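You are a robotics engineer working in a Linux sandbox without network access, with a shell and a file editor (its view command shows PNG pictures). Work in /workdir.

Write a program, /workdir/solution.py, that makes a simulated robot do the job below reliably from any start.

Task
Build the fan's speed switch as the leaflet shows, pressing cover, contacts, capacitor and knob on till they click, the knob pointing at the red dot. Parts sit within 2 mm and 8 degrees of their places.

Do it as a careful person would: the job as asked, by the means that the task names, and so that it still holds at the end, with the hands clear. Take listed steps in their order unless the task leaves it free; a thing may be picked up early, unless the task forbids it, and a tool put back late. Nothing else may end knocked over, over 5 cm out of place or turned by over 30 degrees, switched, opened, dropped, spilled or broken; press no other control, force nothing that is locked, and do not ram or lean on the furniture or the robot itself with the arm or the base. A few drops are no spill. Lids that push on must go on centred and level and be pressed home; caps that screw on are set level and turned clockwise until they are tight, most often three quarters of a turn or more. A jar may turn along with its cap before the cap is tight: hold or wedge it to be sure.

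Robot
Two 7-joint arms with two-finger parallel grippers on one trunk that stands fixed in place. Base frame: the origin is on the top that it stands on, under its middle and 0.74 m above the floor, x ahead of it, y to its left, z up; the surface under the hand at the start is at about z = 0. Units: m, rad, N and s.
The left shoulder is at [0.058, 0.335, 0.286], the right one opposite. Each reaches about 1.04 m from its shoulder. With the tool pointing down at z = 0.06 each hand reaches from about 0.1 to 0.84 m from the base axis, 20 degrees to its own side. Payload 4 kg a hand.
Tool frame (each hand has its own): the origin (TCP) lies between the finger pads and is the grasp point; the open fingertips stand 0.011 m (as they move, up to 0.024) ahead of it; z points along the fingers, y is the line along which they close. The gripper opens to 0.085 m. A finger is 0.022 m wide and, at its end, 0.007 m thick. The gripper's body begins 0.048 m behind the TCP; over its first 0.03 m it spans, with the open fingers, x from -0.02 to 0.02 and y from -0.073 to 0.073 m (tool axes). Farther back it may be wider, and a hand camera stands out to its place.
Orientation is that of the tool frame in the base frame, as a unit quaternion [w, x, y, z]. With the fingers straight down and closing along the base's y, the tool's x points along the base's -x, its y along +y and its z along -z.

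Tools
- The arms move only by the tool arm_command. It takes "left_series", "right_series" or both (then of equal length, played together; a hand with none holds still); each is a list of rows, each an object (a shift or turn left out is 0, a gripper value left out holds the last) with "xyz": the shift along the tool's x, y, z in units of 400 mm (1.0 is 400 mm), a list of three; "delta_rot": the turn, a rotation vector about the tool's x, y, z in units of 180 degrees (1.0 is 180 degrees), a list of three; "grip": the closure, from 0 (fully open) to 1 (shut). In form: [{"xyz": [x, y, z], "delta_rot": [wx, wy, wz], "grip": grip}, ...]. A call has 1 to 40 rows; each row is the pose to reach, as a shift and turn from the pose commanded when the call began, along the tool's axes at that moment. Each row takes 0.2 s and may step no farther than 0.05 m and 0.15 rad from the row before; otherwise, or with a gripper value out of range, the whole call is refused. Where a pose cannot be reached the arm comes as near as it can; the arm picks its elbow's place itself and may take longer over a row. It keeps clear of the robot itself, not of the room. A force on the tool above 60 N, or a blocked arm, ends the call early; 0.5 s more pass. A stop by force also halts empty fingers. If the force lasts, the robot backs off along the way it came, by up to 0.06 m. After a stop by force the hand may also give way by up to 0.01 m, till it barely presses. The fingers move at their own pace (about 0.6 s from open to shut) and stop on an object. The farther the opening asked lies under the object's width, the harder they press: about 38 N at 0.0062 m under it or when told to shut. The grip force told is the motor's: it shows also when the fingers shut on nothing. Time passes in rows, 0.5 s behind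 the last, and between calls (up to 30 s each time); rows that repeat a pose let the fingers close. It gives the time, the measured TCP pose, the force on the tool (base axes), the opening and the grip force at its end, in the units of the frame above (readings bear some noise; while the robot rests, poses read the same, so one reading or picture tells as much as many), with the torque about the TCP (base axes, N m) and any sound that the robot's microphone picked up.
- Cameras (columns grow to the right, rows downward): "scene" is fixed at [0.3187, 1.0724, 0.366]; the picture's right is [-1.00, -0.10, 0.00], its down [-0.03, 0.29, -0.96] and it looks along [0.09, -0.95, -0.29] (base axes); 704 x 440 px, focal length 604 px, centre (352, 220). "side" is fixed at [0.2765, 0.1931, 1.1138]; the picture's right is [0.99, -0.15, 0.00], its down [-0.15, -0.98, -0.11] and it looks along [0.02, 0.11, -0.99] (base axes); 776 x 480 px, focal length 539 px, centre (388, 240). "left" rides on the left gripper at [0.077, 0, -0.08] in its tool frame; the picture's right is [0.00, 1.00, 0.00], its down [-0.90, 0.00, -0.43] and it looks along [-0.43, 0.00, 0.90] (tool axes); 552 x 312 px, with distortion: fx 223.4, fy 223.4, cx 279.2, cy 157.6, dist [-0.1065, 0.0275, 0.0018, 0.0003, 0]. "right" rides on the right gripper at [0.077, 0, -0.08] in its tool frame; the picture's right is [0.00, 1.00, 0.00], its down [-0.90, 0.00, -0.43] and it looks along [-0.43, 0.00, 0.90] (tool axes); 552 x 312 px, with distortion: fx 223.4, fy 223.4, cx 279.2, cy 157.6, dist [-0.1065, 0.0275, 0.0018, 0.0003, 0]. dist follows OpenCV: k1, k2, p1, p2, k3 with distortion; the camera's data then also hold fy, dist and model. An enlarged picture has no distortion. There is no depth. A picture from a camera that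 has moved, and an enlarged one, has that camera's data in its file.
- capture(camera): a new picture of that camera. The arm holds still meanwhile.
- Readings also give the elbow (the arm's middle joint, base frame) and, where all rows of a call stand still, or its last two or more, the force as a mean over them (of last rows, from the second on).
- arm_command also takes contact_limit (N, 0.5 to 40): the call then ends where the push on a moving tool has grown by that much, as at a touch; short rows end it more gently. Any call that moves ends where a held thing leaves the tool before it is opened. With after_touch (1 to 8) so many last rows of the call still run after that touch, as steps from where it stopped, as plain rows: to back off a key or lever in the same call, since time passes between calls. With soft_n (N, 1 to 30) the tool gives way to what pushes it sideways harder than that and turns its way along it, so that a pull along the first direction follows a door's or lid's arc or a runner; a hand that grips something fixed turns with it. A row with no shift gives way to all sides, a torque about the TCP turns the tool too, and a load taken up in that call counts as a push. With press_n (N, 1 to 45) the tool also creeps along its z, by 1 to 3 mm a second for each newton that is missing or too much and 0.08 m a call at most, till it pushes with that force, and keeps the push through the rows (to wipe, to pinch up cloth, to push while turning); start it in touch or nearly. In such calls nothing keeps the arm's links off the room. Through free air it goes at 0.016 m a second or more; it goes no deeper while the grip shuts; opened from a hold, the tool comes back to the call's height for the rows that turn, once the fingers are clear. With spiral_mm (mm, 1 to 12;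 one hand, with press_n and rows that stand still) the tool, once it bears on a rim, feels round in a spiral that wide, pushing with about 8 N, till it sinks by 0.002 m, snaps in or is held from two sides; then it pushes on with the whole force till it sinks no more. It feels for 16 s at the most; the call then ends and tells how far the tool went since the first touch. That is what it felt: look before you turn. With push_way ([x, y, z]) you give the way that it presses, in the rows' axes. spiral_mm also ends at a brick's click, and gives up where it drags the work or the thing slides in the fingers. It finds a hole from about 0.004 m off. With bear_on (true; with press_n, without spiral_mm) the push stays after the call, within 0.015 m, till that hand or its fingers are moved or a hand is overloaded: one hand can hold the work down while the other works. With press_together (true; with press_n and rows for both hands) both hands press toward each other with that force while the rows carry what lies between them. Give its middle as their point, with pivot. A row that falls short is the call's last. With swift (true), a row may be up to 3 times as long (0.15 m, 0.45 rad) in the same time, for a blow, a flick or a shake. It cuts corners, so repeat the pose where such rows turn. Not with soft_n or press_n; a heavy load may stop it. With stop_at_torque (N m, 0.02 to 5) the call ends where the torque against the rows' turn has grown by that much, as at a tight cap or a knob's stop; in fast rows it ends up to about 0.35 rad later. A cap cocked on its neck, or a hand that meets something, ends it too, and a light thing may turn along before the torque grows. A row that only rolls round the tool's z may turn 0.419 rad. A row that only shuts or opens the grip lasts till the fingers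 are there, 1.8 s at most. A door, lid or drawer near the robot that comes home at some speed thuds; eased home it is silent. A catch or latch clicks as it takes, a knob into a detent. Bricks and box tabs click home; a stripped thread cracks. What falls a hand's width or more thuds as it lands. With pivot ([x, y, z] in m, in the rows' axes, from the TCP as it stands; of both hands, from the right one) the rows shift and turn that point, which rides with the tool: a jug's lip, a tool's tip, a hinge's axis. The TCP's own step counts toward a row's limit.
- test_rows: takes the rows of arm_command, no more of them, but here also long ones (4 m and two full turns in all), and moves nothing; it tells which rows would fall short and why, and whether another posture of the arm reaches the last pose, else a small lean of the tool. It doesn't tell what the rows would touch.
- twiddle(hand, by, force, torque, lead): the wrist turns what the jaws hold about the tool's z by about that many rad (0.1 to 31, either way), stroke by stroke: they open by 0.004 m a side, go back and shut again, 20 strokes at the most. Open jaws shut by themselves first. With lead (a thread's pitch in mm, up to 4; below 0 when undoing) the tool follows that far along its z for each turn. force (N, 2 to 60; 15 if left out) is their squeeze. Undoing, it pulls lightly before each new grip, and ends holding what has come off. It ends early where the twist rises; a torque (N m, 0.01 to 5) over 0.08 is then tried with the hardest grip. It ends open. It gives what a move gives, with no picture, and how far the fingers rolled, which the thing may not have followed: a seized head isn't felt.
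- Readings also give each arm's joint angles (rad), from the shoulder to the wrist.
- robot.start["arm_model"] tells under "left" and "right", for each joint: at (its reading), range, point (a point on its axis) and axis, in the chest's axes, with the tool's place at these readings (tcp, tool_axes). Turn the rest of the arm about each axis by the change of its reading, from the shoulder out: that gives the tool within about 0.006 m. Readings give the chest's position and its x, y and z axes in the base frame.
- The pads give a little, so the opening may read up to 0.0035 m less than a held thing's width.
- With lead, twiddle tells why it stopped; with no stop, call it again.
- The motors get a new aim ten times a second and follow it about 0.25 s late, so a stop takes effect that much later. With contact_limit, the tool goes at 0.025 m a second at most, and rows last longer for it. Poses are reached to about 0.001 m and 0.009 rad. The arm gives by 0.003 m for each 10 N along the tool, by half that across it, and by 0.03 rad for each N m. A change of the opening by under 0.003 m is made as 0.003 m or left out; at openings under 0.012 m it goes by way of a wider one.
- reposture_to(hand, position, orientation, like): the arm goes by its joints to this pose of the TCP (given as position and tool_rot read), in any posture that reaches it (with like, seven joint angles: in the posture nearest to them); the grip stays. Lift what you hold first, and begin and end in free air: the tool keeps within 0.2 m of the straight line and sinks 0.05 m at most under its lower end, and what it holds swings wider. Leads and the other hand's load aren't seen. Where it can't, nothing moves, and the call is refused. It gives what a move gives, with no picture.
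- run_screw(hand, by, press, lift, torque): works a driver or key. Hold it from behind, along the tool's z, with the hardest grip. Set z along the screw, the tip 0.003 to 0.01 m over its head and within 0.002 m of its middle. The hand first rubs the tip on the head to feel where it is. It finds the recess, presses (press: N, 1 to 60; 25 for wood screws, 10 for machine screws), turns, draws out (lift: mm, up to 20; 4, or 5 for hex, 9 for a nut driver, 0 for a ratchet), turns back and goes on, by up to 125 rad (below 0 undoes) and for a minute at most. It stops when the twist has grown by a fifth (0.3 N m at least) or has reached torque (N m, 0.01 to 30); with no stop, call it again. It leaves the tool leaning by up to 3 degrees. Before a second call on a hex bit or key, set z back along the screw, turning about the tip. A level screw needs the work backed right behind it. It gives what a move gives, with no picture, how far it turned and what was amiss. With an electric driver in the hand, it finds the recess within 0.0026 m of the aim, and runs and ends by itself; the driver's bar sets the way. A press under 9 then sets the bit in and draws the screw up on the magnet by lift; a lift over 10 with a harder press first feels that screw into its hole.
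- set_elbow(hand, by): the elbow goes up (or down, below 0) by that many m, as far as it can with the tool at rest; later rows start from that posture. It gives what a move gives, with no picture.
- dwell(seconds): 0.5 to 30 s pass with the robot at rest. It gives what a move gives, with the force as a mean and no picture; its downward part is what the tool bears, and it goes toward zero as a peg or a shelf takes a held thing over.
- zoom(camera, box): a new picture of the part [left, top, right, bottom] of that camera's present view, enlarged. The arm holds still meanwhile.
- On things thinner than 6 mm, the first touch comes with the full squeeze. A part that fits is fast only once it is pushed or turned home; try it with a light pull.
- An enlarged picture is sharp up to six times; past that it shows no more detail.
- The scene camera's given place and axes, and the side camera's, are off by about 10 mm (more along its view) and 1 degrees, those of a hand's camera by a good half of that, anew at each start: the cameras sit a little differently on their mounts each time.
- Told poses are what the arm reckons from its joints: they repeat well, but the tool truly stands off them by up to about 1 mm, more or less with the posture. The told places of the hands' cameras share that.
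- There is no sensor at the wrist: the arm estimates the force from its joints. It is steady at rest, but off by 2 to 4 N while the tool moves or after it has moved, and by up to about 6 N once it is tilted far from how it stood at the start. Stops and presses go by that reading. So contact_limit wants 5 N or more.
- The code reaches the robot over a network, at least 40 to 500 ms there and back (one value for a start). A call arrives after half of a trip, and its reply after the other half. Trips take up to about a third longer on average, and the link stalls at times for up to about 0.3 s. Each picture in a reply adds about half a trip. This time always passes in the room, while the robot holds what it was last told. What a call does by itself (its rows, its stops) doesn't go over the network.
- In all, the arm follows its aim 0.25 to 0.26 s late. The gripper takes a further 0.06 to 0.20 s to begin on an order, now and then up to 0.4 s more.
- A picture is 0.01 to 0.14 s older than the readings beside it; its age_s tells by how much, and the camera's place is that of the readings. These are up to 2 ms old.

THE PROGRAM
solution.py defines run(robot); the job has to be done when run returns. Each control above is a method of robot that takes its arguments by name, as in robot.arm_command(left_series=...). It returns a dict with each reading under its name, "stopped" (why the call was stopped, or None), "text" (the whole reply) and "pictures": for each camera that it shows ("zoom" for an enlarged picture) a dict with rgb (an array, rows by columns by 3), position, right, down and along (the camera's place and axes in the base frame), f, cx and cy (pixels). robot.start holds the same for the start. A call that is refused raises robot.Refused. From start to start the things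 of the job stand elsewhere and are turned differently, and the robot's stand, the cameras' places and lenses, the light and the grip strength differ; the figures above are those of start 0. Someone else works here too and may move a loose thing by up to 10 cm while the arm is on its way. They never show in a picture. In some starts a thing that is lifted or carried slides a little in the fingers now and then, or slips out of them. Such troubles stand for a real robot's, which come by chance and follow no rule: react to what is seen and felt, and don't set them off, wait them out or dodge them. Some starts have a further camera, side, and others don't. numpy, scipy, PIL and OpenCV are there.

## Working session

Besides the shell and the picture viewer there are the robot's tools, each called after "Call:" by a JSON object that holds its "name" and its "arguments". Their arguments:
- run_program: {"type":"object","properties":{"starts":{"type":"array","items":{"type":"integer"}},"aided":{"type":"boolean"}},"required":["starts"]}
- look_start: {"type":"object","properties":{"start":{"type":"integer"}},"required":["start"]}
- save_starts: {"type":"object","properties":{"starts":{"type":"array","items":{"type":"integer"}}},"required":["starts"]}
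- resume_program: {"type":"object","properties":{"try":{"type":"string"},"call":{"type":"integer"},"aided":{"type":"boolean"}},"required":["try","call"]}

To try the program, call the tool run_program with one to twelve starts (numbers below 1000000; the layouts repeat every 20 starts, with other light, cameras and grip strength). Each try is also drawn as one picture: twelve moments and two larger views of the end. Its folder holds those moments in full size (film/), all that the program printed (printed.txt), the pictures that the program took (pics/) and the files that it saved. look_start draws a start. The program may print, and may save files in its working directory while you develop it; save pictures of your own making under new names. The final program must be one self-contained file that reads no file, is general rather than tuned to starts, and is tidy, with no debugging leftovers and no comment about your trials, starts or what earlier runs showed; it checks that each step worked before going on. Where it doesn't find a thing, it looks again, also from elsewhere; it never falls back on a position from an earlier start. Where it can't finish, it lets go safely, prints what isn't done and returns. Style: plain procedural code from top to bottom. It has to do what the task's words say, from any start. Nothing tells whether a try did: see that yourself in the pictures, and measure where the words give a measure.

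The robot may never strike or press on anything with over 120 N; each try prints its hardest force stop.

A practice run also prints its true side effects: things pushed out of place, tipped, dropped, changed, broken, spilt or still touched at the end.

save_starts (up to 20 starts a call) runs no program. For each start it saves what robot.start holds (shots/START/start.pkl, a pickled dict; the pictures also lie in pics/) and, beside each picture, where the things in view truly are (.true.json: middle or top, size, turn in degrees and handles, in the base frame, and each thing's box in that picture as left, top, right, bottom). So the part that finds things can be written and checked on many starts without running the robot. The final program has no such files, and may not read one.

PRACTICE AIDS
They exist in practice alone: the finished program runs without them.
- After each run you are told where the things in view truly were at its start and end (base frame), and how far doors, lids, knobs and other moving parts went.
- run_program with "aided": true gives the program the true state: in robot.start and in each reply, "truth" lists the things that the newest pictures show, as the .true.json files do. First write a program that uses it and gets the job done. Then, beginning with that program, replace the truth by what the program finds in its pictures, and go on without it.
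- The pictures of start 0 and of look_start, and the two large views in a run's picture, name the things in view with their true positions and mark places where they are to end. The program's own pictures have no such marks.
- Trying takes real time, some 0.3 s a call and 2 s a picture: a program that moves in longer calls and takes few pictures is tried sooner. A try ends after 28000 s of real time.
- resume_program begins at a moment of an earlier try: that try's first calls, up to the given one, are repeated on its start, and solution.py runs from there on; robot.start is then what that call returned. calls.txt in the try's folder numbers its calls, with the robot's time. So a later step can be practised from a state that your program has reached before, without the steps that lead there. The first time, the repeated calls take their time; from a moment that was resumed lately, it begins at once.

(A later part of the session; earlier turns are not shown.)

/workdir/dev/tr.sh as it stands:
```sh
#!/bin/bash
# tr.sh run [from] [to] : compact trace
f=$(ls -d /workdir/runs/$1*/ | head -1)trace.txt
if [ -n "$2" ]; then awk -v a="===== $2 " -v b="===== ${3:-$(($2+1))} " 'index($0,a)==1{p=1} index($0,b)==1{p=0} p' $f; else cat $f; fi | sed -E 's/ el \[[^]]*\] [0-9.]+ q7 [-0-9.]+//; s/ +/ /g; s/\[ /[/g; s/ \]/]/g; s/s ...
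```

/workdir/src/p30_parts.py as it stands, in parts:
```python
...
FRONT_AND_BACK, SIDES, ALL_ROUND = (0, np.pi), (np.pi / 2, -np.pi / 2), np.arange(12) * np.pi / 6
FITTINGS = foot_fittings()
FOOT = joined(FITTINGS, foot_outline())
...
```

```bash
cd /workdir; dev/tr.sh 019 | grep "hold\|out \|press_n\|sits \|=====\|TOUCH\|sight_foot\|sits_right" | sed 's/send l //; s/locate#//; s/ FITTINGS//' | awk '/^ out/{if($0==last)next} {last=$0; print}' | cut -c1-150
```

```text
===== 0 latch bar t 30.8
 8 sight_foot q 0.85 d [-0. 0. -0.4 -0.1 -0.4 0.8] 0.1s
 hold [0.3 -0. 0.] [1.3 0. -0.1] TRUE [0.3 -0. 0.1] 0
 11 sight_foot q 0.77 d [-0.3 -0. 0.2 -0. -0.2 -0.1] 0.1s
 out [0.3 0.1 0.7 -0.6 0.6 -1.8] True False
 12 sits_right latch bar q 0.82 d [0. -0. -0.3 2.3 -4.2 8.1] 0.0s
 sits True TRUE [0.8 -0.5 8.2] [0.024, 0.04] 0
===== 1 spring t 60.8
 15 sight_foot q 0.84 d [0. 0.2 -0. -0.1 -0.3 -0.5] 0.1s
 hold [-0.5 -0.1 0.] [2. 0.6 -0.3] TRUE [0.4 0.8 0.1] 1
 18 sight_foot q 0.85 d [-0.1 -0. 0. 0.1 -0.2 -0.1] 0.1s
 out [0. -0.1 0.3 -0.5 -1.8 2.7] True False
 19 sits_right spring q 0.70 d [0. -0.1 -0.5 6.9 -9.4 1.3] 0.0s
 sits True TRUE [0.4 -0.7 7.2] [0.024, 0.037] 0
===== 2 spring t 89.2
 22 sight_foot q 0.82 d [0.2 -0.5 0.1 0.1 0.1 -0.5] 0.1s
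 hold [-0.2 -0.1 -0.] [13.7 -0.1 -0.8] TRUE [-0.8 0. 0.2] 0
 25 sight_foot q 0.80 d [0.1 0. 0. 0.1 0.3 -0.5] 0.1s
 out [0.1 -0.1 0.1 3.3 0.5 -2.1] True False
 26 sits_right spring q 0.79 d [-0. -0. -0.2 12.4 -6.7 4.4] 0.0s
 sits True TRUE [0.5 -0.2 7.] [0.024, 0.037] 0
===== 3 spring t 113.2
 29 sight_foot q 0.82 d [-0.1 0.1 0.1 -0. 0.3 0.3] 0.1s
 hold [-0.2 -0.1 -0.] [3.7 -0.3 -0.] TRUE [-0.6 -0.4 -0.2] 0
 32 sight_foot q 0.82 d [0. -0. -0.1 0.1 0.2 -0.4] 0.1s
 out [-0.1 -0. -0. -2.5 -2.8 -2.7] True False
 33 sits_right spring q 0.78 d [-0. -0. -0. 12.6 -5.4 1.6] 0.0s
 sits True TRUE [1.1 -0. 7.1] [0.024, 0.037] 0
===== 4 spring t 135.7
 36 sight_foot q 0.81 d [0.1 0.1 0.4 0.1 0.1 0.5] 0.1s
 hold [-0.1 -0.1 -0.] [10.2 -0.2 -0.5] TRUE [-0.7 -0.6 0.3] 1
 39 sight_foot q 0.82 d [0.1 -0. -0.1 0.1 0.2 -0.2] 0.1s
 out [0.1 -0.3 0.4 -0.7 2.9 -0.6] True False
 40 sits_right spring q 0.80 d [0. -0.1 -0.2 20.1 -16. 0.5] 0.0s
 sits True TRUE [0.7 -0.7 6.8] [0.024, 0.037] 0
===== 5 red key t 158.1
 43 sight_foot q 0.83 d [-0.3 -0.1 -0.1 0. 0.3 0.8] 0.1s
 hold [0.3 -0. -0.] [-5.5 1.2 1.7] TRUE [-0.3 0.2 0.8] 1
 46 sight_foot q 0.80 d [0.1 -0.1 -0.1 0.3 0. -0.9] 0.1s
 out [0.2 0.3 0.5 3.6 -4.5 -2.1] True False
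 47 sits_right red key q 0.83 d [0. 0.1 0.5 -0.9 8.1 -2.7] 0.0s
 sits True TRUE [0.9 0.5 13.1] [0.037, 0.062] 0
===== 6 white key t 178.6
 50 sight_foot q 0.81 d [0.4 0.2 -0.2 0. 0.1 0.3] 0.1s
 hold [0. -0.1 0.] [0.6 -0.1 -0.9] TRUE [-0.8 -0.2 0.2] 0
 53 sight_foot q 0.83 d [-0.1 0. 0.1 0.1 0.1 -0.3] 0.1s
 set_in 11 cl10 to [366.6 252. 70.5] err [0.8 -0.5 12.3] F [-0.5, 0.5, -1.2] op 0.0249 ["TOUCH row 8] t 195.7
 out [-0.3 0.7 12.6 -3.2 -1.3 0.5] False False
 set_in 5 {'press_n': 12, 'spiral_mm': 2.5} to [366.6 252. 82.8] err [0.7 0.8 -11.7] F [0.2, -1.0, -0.1] op 0.0249 ['the left tool went since the firs
 out [-0.7 0.4 0.9 18.3 -12.8 -4.] True False
 54 sits_right white key q 0.68 d [0. -0.1 0. 9.3 2.1 0.8] 0.0s
 sits True TRUE [0.4 -0.3 13.2] [0.037, 0.062] 0
===== 7 yellow key t 206.4
 57 sight_foot q 0.82 d [-0. 0.2 0.1 0. 0. -0.3] 0.1s
 hold [-0.1 -0.1 0.] [0.6 0.5 -1.] TRUE [-0.9 -0. 0.] 0
 60 sight_foot q 0.84 d [0.2 -0.1 -0.1 0. -0.1 -0.2] 0.1s
 out [-0.4 0.3 0.6 -4.4 1.7 1.1] True False
 61 sits_right yellow key q 0.75 d [-0. 0.1 0.2 -0.8 7.1 -4.] 0.0s
 sits True TRUE [0.7 -0.2 13.2] [0.037, 0.062] 0
===== 8 blue key t 224.9
 64 sight_foot q 0.84 d [-0.2 0.1 0.3 0.2 -0.1 1.2] 0.1s
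 hold [0.1 -0. 0.] [-1.1 -0.2 -6.9] TRUE [-0.3 -0.6 0.7] 0
 67 sight_foot q 0.83 d [0.2 0. -0. 0.1 -0.1 -1.2] 0.1s
 out [-0.4 0.4 0.7 1.7 1.6 0.7] True False
 68 sits_right blue key q 0.68 d [0. 0.1 -0. -7. 10.4 -5.3] 0.0s
 sits True TRUE [0.3 0.4 12.9] [0.037, 0.062] 0
===== 9 cover t 245.3
 72 sight_foot q 0.84 d [-0.3 -0.4 0.1 0.1 0. 0.4] 0.1s
 hold [0.3 0. 0.] [-8. 1.5 1.2] TRUE [-0.3 -0.3 0.3] 0
 75 sight_foot q 0.83 d [-0.1 0.2 -0.1 0.1 0.1 0.] 0.1s
 out [-0.4 0.3 1.1 3.6 0.9 -4.] True False
 76 sits_right cover q 0.93 d [-0.1 0. 0.7 -14.8 -5.9 -1.6] 0.2s
 sits True TRUE [0. -0.2 10.9] [0.025, 0.045] 0
 press_home 14 cl7 to [361.1 237.9 62.7] err [0.3 -0.2 3.4] F [-0.5, 0.1, 0.4] op 0.0467 ["TOUCH row 14] t 279.5
 press_home 5 {'press_n': 16} to [361.1 237.9 66.1] err [0.3 -1. -1.6] F [-3.7, 0.3, 15.0] op 0.0481 ['heard: snap'] t 281.1
===== 10 contact t 282.9
 79 sight_foot q 0.89 d [-0. -0.1 -0.5 0.1 0. 0.6] 0.1s
 hold [0.5 0. 0.] [-14. 0.4 6.8] TRUE [0.3 0.5 0.4] 2
 82 sight_foot q 0.90 d [0.1 -0.3 0. 0.2 0. -0.] 0.1s
 out [-0.3 -0.1 1.7 3.2 -5.9 3.9] True False
 83 sits_right contact q 0.86 d [-0. 0. 2.2 -13.1 -1.7 16.8] 0.1s
 sits True TRUE [0.5 0.5 13.4] [0.025, 0.049] 0
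 press_home 12 cl7 to [400.1 207.7 68.8] err [-0.3 0.2 4.5] F [-0.1, 0.2, 0.3] op 0.0 ["TOUCH row 12] t 308.6
 press_home 5 {'press_n': 16} to [400.1 207.7 73.3] err [1. -0.1 -0.7] F [-2.1, 1.1, 16.2] op 0.0 t 310.2
 press_home 5 {'press_n': 26} to [401.1 207.6 67.4] err [-1.2 -0.2 4.4] F [-5.8, 2.1, 26.2] op 0.0 ['heard: snap'] t 311.7
===== 11 contact t 313.3
 86 sight_foot q 0.86 d [0.2 0.5 0. 0.1 -0. -0.7] 0.1s
 hold [0. -0.2 0.] [8.5 -0.5 0.9] TRUE [0. 0.3 0.6] 1
 89 sight_foot q 0.86 d [-0.2 -0.2 -0.2 0.1 0.1 0.5] 0.1s
 out [-0.1 0.5 2.2 -3.2 -4. -2.6] True False
 90 sits_right contact q 0.79 d [-0. 0. 2.2 -12.4 -16.6 -8.7] 0.1s
 sits True TRUE [0.9 0.3 13.6] [0.025, 0.049] 0
 press_home 12 cl7 to [379.6 191.8 68.6] err [0.3 -0.5 4.5] F [0.9, 0.6, 0.0] op 0.0 ["TOUCH row 12] t 340.3
 press_home 5 {'press_n': 16} to [379.6 191.8 73.1] err [0.8 -0.6 -0.4] F [-1.4, 1.5, 16.3] op 0.0 t 341.9
 press_home 5 {'press_n': 26} to [380.4 191.2 67.5] err [-0.1 0. 4.2] F [-4.7, 2.6, 26.4] op 0.0 ['heard: snap'] t 343.4
===== 12 contact t 345.0
 93 sight_foot q 0.85 d [0. 0.1 0.3 0.2 0. -0.5] 0.1s
 hold [-0.2 -0.1 0.] [-3.3 -1.7 -2.] TRUE [-0. 0.4 0.3] 1
 96 sight_foot q 0.81 d [0.2 -0.1 0. 0.2 -0.1 0.2] 0.1s
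 out [-0.2 0.4 1.8 3.7 -0.6 4.3] True False
 97 sits_right contact q 0.81 d [-0.1 0. 1.8 -11.2 -24.8 -0.7] 0.1s
 sits True TRUE [-0.3 0.2 13.2] [0.025, 0.049] 0
 press_home 12 cl7 to [358.6 176. 69.] err [0.3 -0.6 4.2] F [0.1, 0.1, 0.0] op 0.0 ["TOUCH row 12] t 369.4
 press_home 5 {'press_n': 16} to [358.6 176. 73.2] err [0.8 -0.8 -0.3] F [-1.3, 1.1, 14.5] op 0.0 t 371.0
 press_home 5 {'press_n': 26} to [359.4 175.2 68.3] err [-0.3 0. 3.6] F [-3.7, 1.9, 24.9] op 0.0 ['heard: snap'] t 372.6
===== 13 capacitor t 374.1
 100 sight_foot q 0.87 d [-0.1 0.1 0.2 0. 0.1 1.3] 0.1s
 hold [0.4 -0.1 0.] [-1.6 -0.4 0.7] TRUE [0.1 -0.5 0.5] 0
 103 sight_foot q 0.77 d [0.1 -0.2 0.2 -0. 0.1 0.3] 0.1s
 set_in 9 cl10 to [457.9 203.1 61.2] err [-0.1 -0.1 5.4] F [1.0, -0.2, 0.2] op 0.02 ["TOUCH row 9] t 394.3
 out [0. 0.2 5.7 2.9 3.4 -0.7] True False
 104 sits_right capacitor q 0.86 d [-0. -0. 5.3 4.8 1.3 2.5] 0.1s
 sits True TRUE [0.2 -0.2 19.8] [0.03, 0.059] 0
 press_home 11 cl7 to [457.3 202.9 74.4] err [-0.3 -0.5 8.2] F [-0.4, 0.4, 1.4] op 0.0 ["TOUCH row 10] t 401.0
 press_home 5 {'press_n': 16} to [457.3 202.9 82.6] err [0.5 -1.4 -0.5] F [-3.4, -0.6, 17.0] op 0.0 t 402.6
 press_home 5 {'press_n': 26} to [457.8 201.5 76.7] err [1.1 -1.1 3.9] F [-4.9, 0.3, 26.9] op 0.0 t 404.1
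 press_home 5 {'press_n': 36} to [458.9 200.4 72.] err [-1.2 1.5 4.7] F [-9.4, 4.3, 36.3] op 0.0 ['heard: snap'] t 405.7
===== 14 knob t 407.3
 107 sight_foot q 0.88 d [-0.3 0.1 -0.8 0.1 -0.2 -2.] 0.1s
 hold [0.4 -0.1 0.] [-0.5 1.1 -0.1] TRUE [0.1 0.5 -0.6] 0
 110 sight_foot q 0.87 d [0.2 -0.2 -0.1 0.3 -0.1 -0.6] 0.1s
 set_in 11 cl10 to [367.6 132.6 52.7] err [0.2 -0.5 2.2] F [0.3, 0.4, 0.2] op 0.0319 ["TOUCH row 11] t 427.8
 out [0.2 0.5 2.5 1.1 -5. 4.2] True False
 111 sits_right knob q 0.77 d [0. 0. 1.8 -7.3 2.3 5.8] 0.1s
 sits True TRUE [0.3 -0.4 12.7] [0.026, 0.045] 0
 press_home 14 cl7 to [367.5 132.9 63.6] err [-0.2 0.4 5.1] F [-0.9, -0.8, 0.2] op 0.0 ["TOUCH row 14] t 435.8
 press_home 5 {'press_n': 16} to [367.5 132.9 68.7] err [0.2 0.3 -0.6] F [-3.9, 1.2, 16.5] op 0.0 t 437.4
 press_home 5 {'press_n': 26} to [367.7 133.2 62.8] err [0. 0. 5.1] F [-5.9, 2.6, 26.1] op 0.0 t 438.9
 press_home 5 {'press_n': 36} to [367.7 133.2 59.5] err [0. 0.1 7.4] F [-7.5, 3.7, 36.0] op 0.0 ['heard: snap'] t 440.5
```

```bash
cd /workdir; dev/tr.sh 018 | grep -v "send" | cut -c1-330 | head -60
```

```text
 locate#0 search_foot FOOT q 0.78 d [-19.7 -10.5 12.2 1.8 0.3 -1731.6] 0.7s
 locate#1 calibrate FOOT q 0.77 d [-0.8 1.2 12.4 1.4 -0.7 34.] 0.4s
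 locate#2 calibrate FOOT q 0.79 d [-0.6 -5.1 13.7 -16.7 5.3 37.2] 0.3s
 set_elbow 0.09999999999999998 [1.545, 0.567, 0.387, 1.695, -0.257, 0.929, -0.515] [0.0719, -0.1018, 0.639] None 33.7
 locate#3 calibrate FOOT q 0.83 d [-5.4 -5.5 12.2 -2.8 2.7 32.7] 0.4s
 set_elbow 0.09999999999999998 [1.606, 0.579, 0.489, 1.703, -0.33, 0.937, -1.902] [0.0581, -0.0971, 0.6359] None 41.0
 locate#4 calibrate FOOT q 0.85 d [-7. -1. 12. -6.8 -1.7 34.4] 0.3s
 mount right 4 rms 0.20 [4. -5.8 10. 3.4 -1.2 -1.8] foot [188.9 123.2 0.] -99.12
 dot -90.0
===== 0 latch bar t 41.0
 reposture_to [-1.278, 0.056, 0.134, 2.189, -0.01, 0.901, -1.979] [0.062, 0.3549, 0.706] None 51.1
 locate#5 search_foot FOOT q 0.70 d [-12.3 -16.7 10.4 3.4 9. -1729.3] 0.8s
 set_elbow 0.09999999999999998 [0.312, 0.216, -0.805, 2.354, 0.26, 0.651, -2.499] [0.144, 0.311, 0.6978] None 64.9
 locate#6 calibrate FOOT q 0.72 d [1.1 -0.4 8.1 -18.4 3.6 27.1] 0.3s
 set_elbow 0.09999999999999998 [0.278, 0.225, -0.84, 2.349, 0.269, 0.66, -1.054] [0.1482, 0.3132, 0.6972] None 72.5
 locate#7 calibrate FOOT q 0.77 d [-1. -1. 7.9 -2.5 8.9 29.7] 0.3s
 set_elbow 0.09999999999999998 [0.199, 0.251, -0.942, 2.347, 0.325, 0.67, 0.382] [0.159, 0.318, 0.695] None 79.9
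 locate#8 calibrate FOOT q 0.75 d [-2.5 0.9 7.8 -5.7 4. 30.6] 0.4s
 set_elbow 0.09999999999999998 [0.204, 0.251, -0.948, 2.351, 0.339, 0.67, 1.815] [0.159, 0.318, 0.6951] None 87.5
 locate#9 calibrate FOOT q 0.72 d [0.3 2.5 8.1 3.8 -14. 30.] 0.4s
 mount left 4 rms 0.35 [-2.3 -4. 6.5 4.8 12.7 6.9] foot [188.5 123.5 0.] -99.42
 mosaic#10 [253.9 368.2 4.2]
 parts [('red key', [247.3, 341.7, 4.2], 90, 0.83), ('blue key', [247.6, 385.6, 4.2], 89, 0.83), ('yellow key', [246.8, 297.8, 4.2], 90, 0.79), ('spring', [185.0, 298.2, 4.2], 0, 0.72), ('white key', [247.9, 429.5, 4.2], 89, 0.69), ('latch bar', [319.9, 362.9, 4.2], 89, 0.69), ('spring', [185.4, 342.2, 4.2], 0, 0.68), ('spring',
 odd truth []
 grip left cost 13.9 gap 14 lean [0.12 -0.] rolls -1.56 -0.56 3.1s
 locate#11 sight_part latch bar q 0.69 d [-0.3 -1. -0. -0. -0. 6.3] 0.1s
 locate#12 sight_part latch bar q 0.76 d [-0.1 0.1 -0. -0. -0. -0.5] 0.1s
 set_elbow 0.09999999999999998 [0.803, 0.311, -0.447, 2.363, 0.33, 0.63, 0.216] [0.152, 0.243, 0.6871] None 124.1
 locate#13 sight_foot FITTINGS q 0.77 d [-0.1 -0.2 0.1 -0. -0.2 0.9] 0.1s
 locate#14 sight_held latch bar q 0.79 d [0.5 0.1 -0.1 3.9 -0.1 -10.5] 0.0s
 locate#15 sight_held latch bar q 0.80 d [7.5 -0.1 7.4 -16.5 -514.9 -11.] 0.1s
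 hold [0.5 -0.1 0.] [5.1 0.1 10.] TRUE [1.1 0.3 -0.3] 0
 locate#16 sight_foot FITTINGS q 0.74 d [0. -0.1 -0.1 -0.1 -0.3 0.8] 0.1s
 out [0.5 0.8 0.2 3.3 -0.8 0.5] True False
 out [0.5 0.8 0.2 3.3 -0.8 0.5] True False
 locate#17 sits_right latch bar q 0.74 d [0. 0.1 0.2 -18.4 3.1 4.4] 0.1s
 sits True TRUE [-0. 0.4 8.] [0.024, 0.04] 0
===== 1 spring t 136.4
 unreachable right choose_grip [(array([185. , 298.2, 32.7]), -90, array([-0., -0.])), (array([150.2, 169.4, 52.5]), -99, array([0., 0.]))] right hand would fall short: row 5, 6, 7, 8, 9, 10 (row 5: the arm would meet the robot's body; short by 0.07 m and 2.67 rad; another posture of the arm reaches the last 
 unreachable right choose_grip [(array([185. , 298.2, 32.7]), -120, array([-0., -0.])), (array([150.2, 169.4, 52.5]), -99, array([0., 0.]))] right hand would fall short: row 6, 7, 8, 9, 10 (row 6: the arm would meet the robot's body; short by 0.088 m and 2.932 rad; another posture of the arm reaches the last p
 unreachable right choose_grip [(array([185. , 298.2, 32.7]), -150, array([-0., -0.])), (array([150.2, 169.4, 52.5]), -99, array([0., 0.]))] right hand would fall short: row 9, 10 (row 9: the arm would meet the robot's body; short by 0.046 m and 2.723 rad; another posture of the arm reaches the last pose)
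 unreachable right choose_grip [(array([185. , 298.2, 32.7]), -180, array([-0., -0.])), (array([150.2, 169.4, 52.5]), -99, array([0., 0.]))] right hand would fall short: row 10, 11 (row 10: the arm would meet the robot's body; short by 0.029 m and 2.688 rad; another posture of the arm reaches the last pose)
 unreachable right choose_grip [(array([185. , 298.2, 32.7]), 150, array([-0., -0.])), (array([150.2, 169.4, 52.5]), -99, array([0., 0.]))] right hand would fall short: row 10, 11 (row 10: the arm would meet the robot's body; short by 0.021 m and 2.67 rad; another posture of the arm reaches the last pose)
 unreachable right choose_grip [(array([185. , 298.2, 32.7]), 120, array([-0., -0.])), (array([150.2, 169.4, 52.5]), -99, array([0., 0.]))] right hand would fall short: row 11, 12 (row 11: the arm would meet the robot's body; short by 0.017 m and 2.67 rad; another posture of the arm reaches the last pose)
 unreachable right choose_grip [(array([184.9, 301.1, 33.4]), -90, array([-0.12, -0.])), (array([150.7, 172.3, 53.1]), -99, array([-0.12, 0.02]))] right hand would fall short: row 5, 6, 7, 8, 9, 10 (row 5: the arm would meet the robot's body; short by 0.073 m and 2.688 rad; another posture of the arm reaches the las
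 unreachable right choose_grip [(array([185. , 295.3, 33.4]), -90, array([0.12, 0.])), (array([149.7, 166.5, 53.1]), -99, array([0.12, -0.02]))] right hand would fall short: row 5, 6, 7, 8, 9, 10 (row 5: the arm would meet the robot's body; short by 0.067 m and 2.618 rad; another posture of the arm reaches the las
 unreachable right choose_grip [(array([186.4, 300.7, 33.4]), -120, array([-0.1 , 0.06])), (array([150.7, 172.3, 53.1]), -99, array([-0.12, 0.02]))] right hand would fall short: row 6, 7, 8, 9, 10 (row 6: the arm would meet the robot's body; short by 0.089 m and 2.95 rad; another posture of the arm reaches the last po
 unreachable right choose_grip [(array([183.5, 295.7, 33.4]), -120, array([0.1 , -0.06])), (array([149.7, 166.5, 53.1]), -99, array([0.12, -0.02]))] right hand would fall short: row 6, 7, 8, 9, 10 (row 6: the arm would meet the robot's body; short by 0.087 m and 2.88 rad; another posture of the arm reaches the last po
 unreachable right choose_grip [(array([187.5, 299.7, 33.4]), -150, array([-0.06, 0.1])), (array([150.7, 172.3, 53.1]), -99, array([-0.12, 0.02]))] right hand would fall short: row 9, 10 (row 9: the arm would meet the robot's body; short by 0.045 m and 2.688 rad; another posture of the arm reaches the last pose)
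 unreachable right choose_grip [(array([182.4, 296.7, 33.4]), -150, array([0.06, -0.1])), (array([149.7, 166.5, 53.1]), -99, array([0.12, -0.02]))] right hand would fall short: row 6, 8, 9, 10 (row 6: the arm would meet the other arm; short by 0.024 m and 0.0 rad; another posture of the arm reaches the last pose)
 unreachable right choose_grip [(array([187.9, 298.2, 33.4]), -180, array([-0. , 0.12])), (array([150.7, 172.3, 53.1]), -99, array([-0.12, 0.02]))] right hand would fall short: row 10, 11 (row 10: the arm would meet the robot's body; short by 0.028 m and 2.705 rad; another posture of the arm reaches the last pose)
 unreachable right choose_grip [(array([182. , 298.2, 33.4]), -180, array([0. , -0.12])), (array([149.7, 166.5, 53.1]), -99, array([0.12, -0.02]))] right hand would fall short: row 6, 7, 8, 10, 11 (row 6: the arm would meet the other arm; short by 0.067 m and 0.0 rad; another posture of the arm reaches the last pose)
 unreachable right choose_grip [(array([187.5, 296.7, 33.4]), 150, array([0.06, 0.1])), (array([150.7, 172.3, 53.1]), -99, array([-0.12, 0.02]))] right hand would fall short: row 10, 11 (row 10: the arm would meet the robot's body; short by 0.021 m and 2.723 rad; another posture of the arm reaches the last pose)
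 unreachable right choose_grip [(array([182.4, 299.7, 33.4]), 150, array([-0.06, -0.1])), (array([149.7, 166.5, 53.1]), -99, array([0.12, -0.02]))] right hand would fall short: row 6, 7, 10, 11 (row 6: the arm would meet the other arm; short by 0.067 m and 0.0 rad; another posture of the arm reaches the last pose)
 unreachable right choose_grip [(array([186.4, 295.7, 33.4]), 120, array([0.1 , 0.06])), (array([150.7, 172.3, 53.1]), -99, array([-0.12, 0.02]))] right hand would fall short: row 11, 12 (row 11: the arm would meet the robot's body; short by 0.016 m and 2.723 rad; another posture of the arm reaches the last pose)
 unreachable right choose_grip [(array([183.5, 300.7, 33.4]), 120, array([-0.1 , -0.06])), (array([149.7, 166.5, 53.1]), -99, array([0.12, -0.02]))] right hand would fall short: row 6, 11, 12 (row 6: the arm would meet the other arm; short by 0.014 m and 0.0 rad; another posture of the arm reaches the last pose)
 unreachable right choose_grip [(array([185. , 292.4, 33.7]), -90, array([0.24, 0.])), (array([149.3, 163.7, 53.4]), -99, array([0.24, -0.04]))] right hand would fall short: row 5, 6, 7, 8, 9, 10 (row 5: the arm would meet the robot's body; short by 0.064 m and 2.548 rad; another posture of the arm reaches the las
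 unreachable right choose_grip [(array([187.9, 303.2, 33.7]), -120, array([-0.21, 0.12])), (array([151.2, 175.2, 53.4]), -99, array([-0.24, 0.04]))] right hand would fall short: row 6, 7, 8, 9, 10 (row 6: the arm would meet the robot's body; short by 0.09 m and 2.967 rad; another posture of the arm reaches the last po
 unreachable right choose_grip [(array([182. , 293.1, 33.7]), -120, array([0.21, -0.12])), (array([149.3, 163.7, 53.4]), -99, array([0.24, -0.04]))] right hand would fall short: row 6, 7, 8, 9, 10 (row 6: the arm would meet the robot's body; short by 0.086 m and 2.845 rad; another posture of the arm reaches the last p
 unreachable right choose_grip [(array([190. , 295.3, 33.7]), 150, array([0.12, 0.21])), (array([151.2, 175.2, 53.4]), -99, array([-0.24, 0.04]))] right hand would fall short: row 10, 11 (row 10: the arm would meet the robot's body; short by 0.02 m and 2.74 rad; another posture of the arm reaches the last pose)
```

```bash
cd /workdir; wc -l src/*.py; cat src/p10_base.py src/p30_parts.py
```

```text
   74 src/p10_base.py
   54 src/p20_mesh.py
   88 src/p30_parts.py
  135 src/p40_fit.py
   58 src/p45_search.py
   84 src/p47_colour.py
  255 src/p50_arm.py
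   79 src/p55_cameras.py
   91 src/p60_room.py
  137 src/p70_foot.py
   77 src/p75_find.py
   72 src/p80_loose.py
  107 src/p85_pick.py
  101 src/p90_fit.py
   46 src/p95_run.py
 1458 total
"""Builds the fan's speed switch: latch bar, springs, keys, cover, contacts, capacitor, knob.

Parts are found by fitting the edges of simple 3D shapes to the hand cameras' pictures. Each part is
measured again in the fingers, together with the fan foot, before it is set in its place.
Poses are 4x4 matrices in metres; shapes are drawn in millimetres, with the origin under their middle.
"""
import cv2
import numpy as np
from scipy.optimize import least_squares
from scipy.spatial.transform import Rotation

MM = 0.001
UP = np.array([0.0, 0.0, 1.0])


# ---------------------------------------------------------------- poses

def wrap(angle):
    return (angle + np.pi) % (2 * np.pi) - np.pi


def unit(v):
    return v / np.maximum(np.linalg.norm(v, axis=-1, keepdims=True), 1e-12)


def pose(position=(0, 0, 0), rotation=np.eye(3)):
    T = np.eye(4)
    T[:3, :3], T[:3, 3] = rotation, position
    return T


def turn(vector):
    return Rotation.from_rotvec(vector).as_matrix()


def turn_of(rotation):
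    return Rotation.from_matrix(rotation[:3, :3]).as_rotvec()


def upright(x, y, z, yaw):
    return pose((x, y, z), turn((0, 0, yaw)))


def yaw_of(T):
    return np.arctan2(T[1, 0] - T[0, 1], T[0, 0] + T[1, 1])


def inverse(T):
    return pose(-T[:3, :3].T @ T[:3, 3], T[:3, :3].T)


def apply(T, points):
    return np.asarray(points) @ T[:3, :3].T + T[:3, 3]


def shifted(T, shift):
    return pose(T[:3, 3] + shift, T[:3, :3])


def raised(T, height):
    return shifted(T, height * UP)


def nudged(T, step):
    """T moved by a shift and a turn (six numbers) in its own axes."""
    return T @ pose(step[:3], turn(step[3:]))


def difference(A, B):
    """The six numbers that nudge A onto B."""
    D = inverse(A) @ B
    return np.r_[D[:3, 3], turn_of(D)]


def socket(width, depth, x, y, height, wall, lead):
    rims = ((wall, 0), (wall, height), (lead, height), (0, height - 1.25), (0, 0))
    return solid(*[oblong(width + 2 * out, depth + 2 * out, DECK + z, x=x, y=y) for out, z in rims])


def foot_fittings():
    """What stands on the fan foot: posts, latch channel, sockets, the knob's shaft and its dial."""
    posts = [solid(oblong(4, 8, DECK, x=x, y=POST_Y), oblong(4, 8, POST_TOP - 1.4, x=x, y=POST_Y),
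                   oblong(1.2, 5.2, POST_TOP, x=x, y=POST_Y)) for x in POST_X]
    contacts = [socket(12.5, 14.5, x, 11, 7, 2.3, 1.3) for x in POST_X[1:]]
    shaft = solid(*[circle(r, z, *DIAL, corners=16) for r, z in ((3, DECK), (3, 35.7), (1.8, 36.9))])
    ticks = [marking(oblong(4.5, 0.9, DECK, x=23) @ turn((0, 0, k * np.pi / 6)).T + (*DIAL, 0)) for k in range(12)]
    return joined(*posts, socket(104.6, 10.6, 0, -21, 4, 2.1, 2.1), *contacts, socket(38.6, 20.6, -56, 49, 8, 2.5, 1.3),
                  shaft, *ticks)


def foot_outline():
    outline = oblong(188, 161, DECK, 21)
    outline[:, 0] *= 1 + outline[:, 1] / 2100
    return marking(outline)


def key_shape(dots):
    body = solid(oblong(16, 25, 3, 4.4), oblong(15.1, 24.4, 23.1, 4.6), oblong(14.6, 23.9, 24.1, 4.3),
                 oblong(13.1, 22.4, 24.85, 3.6), oblong(11.1, 20.4, 25.1, 2.8), sharp=0.7)
    marks = [circle(1.85, 25.1, y=5.3 * (i - (dots - 1) / 2), corners=16) for i in range(dots)]
    marks = marks or [circle(3.6, 25.1, corners=16), circle(2.55, 25.1, corners=16)]
    return joined(solid(oblong(20, 29, 0, 3), oblong(20, 29, 3, 3)), body, *map(marking, marks))


def finger_reach(opening):
    """How far the fingertips stand ahead of the TCP."""
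    return np.sqrt(0.0575 ** 2 - (opening / 2 - 0.0055) ** 2) - 0.033


def finger_shape(opening, grown=0.0):
    tip, gap = finger_reach(opening) / MM, opening / MM / 2
    pieces = []
    for side in (-1, 1):
        pad = ((22, 37.3), (22, 4), (19.6, 1.2), (14, 0))
        pieces.append(solid(*[oblong(w + 2 * grown, 6.6 + 2 * grown, tip - z + grown, y=side * (gap + 3.3))
                              for w, z in pad]))
        back = ((14, 22, 70), (14, 12, 32), (12, 7.2, 26), (12, 7.1, 8.4), (12, 4.9, 4.8))
        pieces.append(solid(*[oblong(w + 2 * grown, t + 2 * grown, tip - z + grown, y=side * (gap + 6.6 + t / 2))
                              for w, t, z in back]))
    return joined(*pieces)


DECK, POST_TOP, POST_X, POST_Y, DIAL = 24.0, 50.0, (-39, -13, 13, 39), -45.0, (58.0, 51.0)
TRAY_FLOOR, TRAY_DISTANCE = 4.2 * MM, 0.24
ON_GROUND = (3 * MM, 3 * MM, 0.3 * MM, 0.001, 0.001, 0.05)
COLOURS = {'teal': (189, 14, 0.45, 1), 'green': (108, 52, 0.09, 0.4)}
TINTS = {'green': (0, 0), 'grey': (0.11, 0.1), 'cream': (0.16, -0.05), 'wood': (0.31, -0.12), 'brown': (0.45, -0.2),
         'red': (0.9, 0), 'yellow': (0.32, -0.8), 'blue': (-0.15, 0.55), 'teal': (-0.7, 0.2)}
FRONT_AND_BACK, SIDES, ALL_ROUND = (0, np.pi), (np.pi / 2, -np.pi / 2), np.arange(12) * np.pi / 6
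FITTINGS = foot_fittings()
FOOT = joined(FITTINGS, foot_outline())

# size: of the part; grips: the tool's headings at which it can be held, and width: its width there;
# tip: height of the fingertips over its underside; period: the turn after which it looks the same.
KINDS = {
    'latch bar': dict(tints='grey dark', size=(104, 10, 16), grips=FRONT_AND_BACK, width=2.4, tip=6.0, period=np.pi, shape=joined(
        box(104, 10, 0, 2), box(104, 2.3, 2, 10.2), *[box(13, 2.3, 10.2, 15.9, x=x) for x in POST_X])),
    'spring': dict(tints='grey dark', size=(12, 12, 13), grips=FRONT_AND_BACK, width=12, tip=4.0, period=0, shape=solid(
        circle(6.05, 0.8), circle(6.05, 12), circle(5, 12), circle(5, 0.8))),
    'cover': dict(tints='grey', size=(120, 57, 20), grips=FRONT_AND_BACK, width=57, tip=9.5, period=2 * np.pi, shape=joined(
        solid(oblong(120, 57, 0, 4), oblong(120, 57, 19.8, 4)),
        *[marking(oblong(17.2, 26.2, 19.8, 4, x=x, y=-8)) for x in POST_X])),
    'contact': dict(tints='brown yellow', size=(12, 14, 24), grips=SIDES, width=12, tip=10.0, period=np.pi, shape=joined(
        box(12, 14, 0, 15.6), box(7, 0.9, 15.6, 23.5, y=3.5), box(7, 0.9, 15.6, 23.5, y=-3.5))),
    'capacitor': dict(tints='grey dark', size=(38, 20, 29), grips=FRONT_AND_BACK, width=20, tip=13.0, period=np.pi, shape=box(38.1, 20.1, 0, 27.8)),
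    'knob': dict(tints='cream glare', size=(32, 32, 19), grips=ALL_ROUND, width=31.5, tip=5.0, period=2 * np.pi, shape=joined(
        solid(circle(15.7, 0), circle(15.6, 17.2), circle(14.05, 18.7), sharp=0.5),
        marking(oblong(2.7, 12, 18.7, y=-7)))),
}
KEYS = ('red key', 'white key', 'yellow key', 'blue key')
KINDS.update({name: dict(tints=tint, size=(20, 29, 25), grips=FRONT_AND_BACK, width=25, tip=10.0, period=np.pi, shape=key_shape(dots))
              for dots, (name, tint) in enumerate(zip(KEYS, ('red', 'grey', 'yellow', 'blue')))})

# The leaflet's steps. place: on the foot; entry: the height over it at which the part meets its guide, and guided: at
# which it can be let go; release: how far the fingers have room to open; thumbs: their gap for pressing it home.
STEPS = [dict(kind='latch bar', place=(0, -21, DECK), entry=4, guided=2.2, release=6),
         *[dict(kind='spring', place=(x, POST_Y, DECK), entry=26, guided=18, release=4) for x in POST_X],
         *[dict(kind=name, place=(x, POST_Y, DECK + 13), entry=13, guided=5, release=6) for name, x in zip(KEYS, POST_X)],
         dict(kind='cover', place=(0, -37, DECK), entry=38, guided=5, release=6, thumbs=47),
         *[dict(kind='contact', place=(x, 11, DECK), entry=7, guided=4.3, release=3.2, thumbs=0) for x in POST_X[1:]],
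         dict(kind='capacitor', place=(-56, 49, DECK), entry=8, guided=5.8, release=6, thumbs=0),
         dict(kind='knob', place=(*DIAL, DECK), entry=13, guided=6, release=6, thumbs=0)]
```

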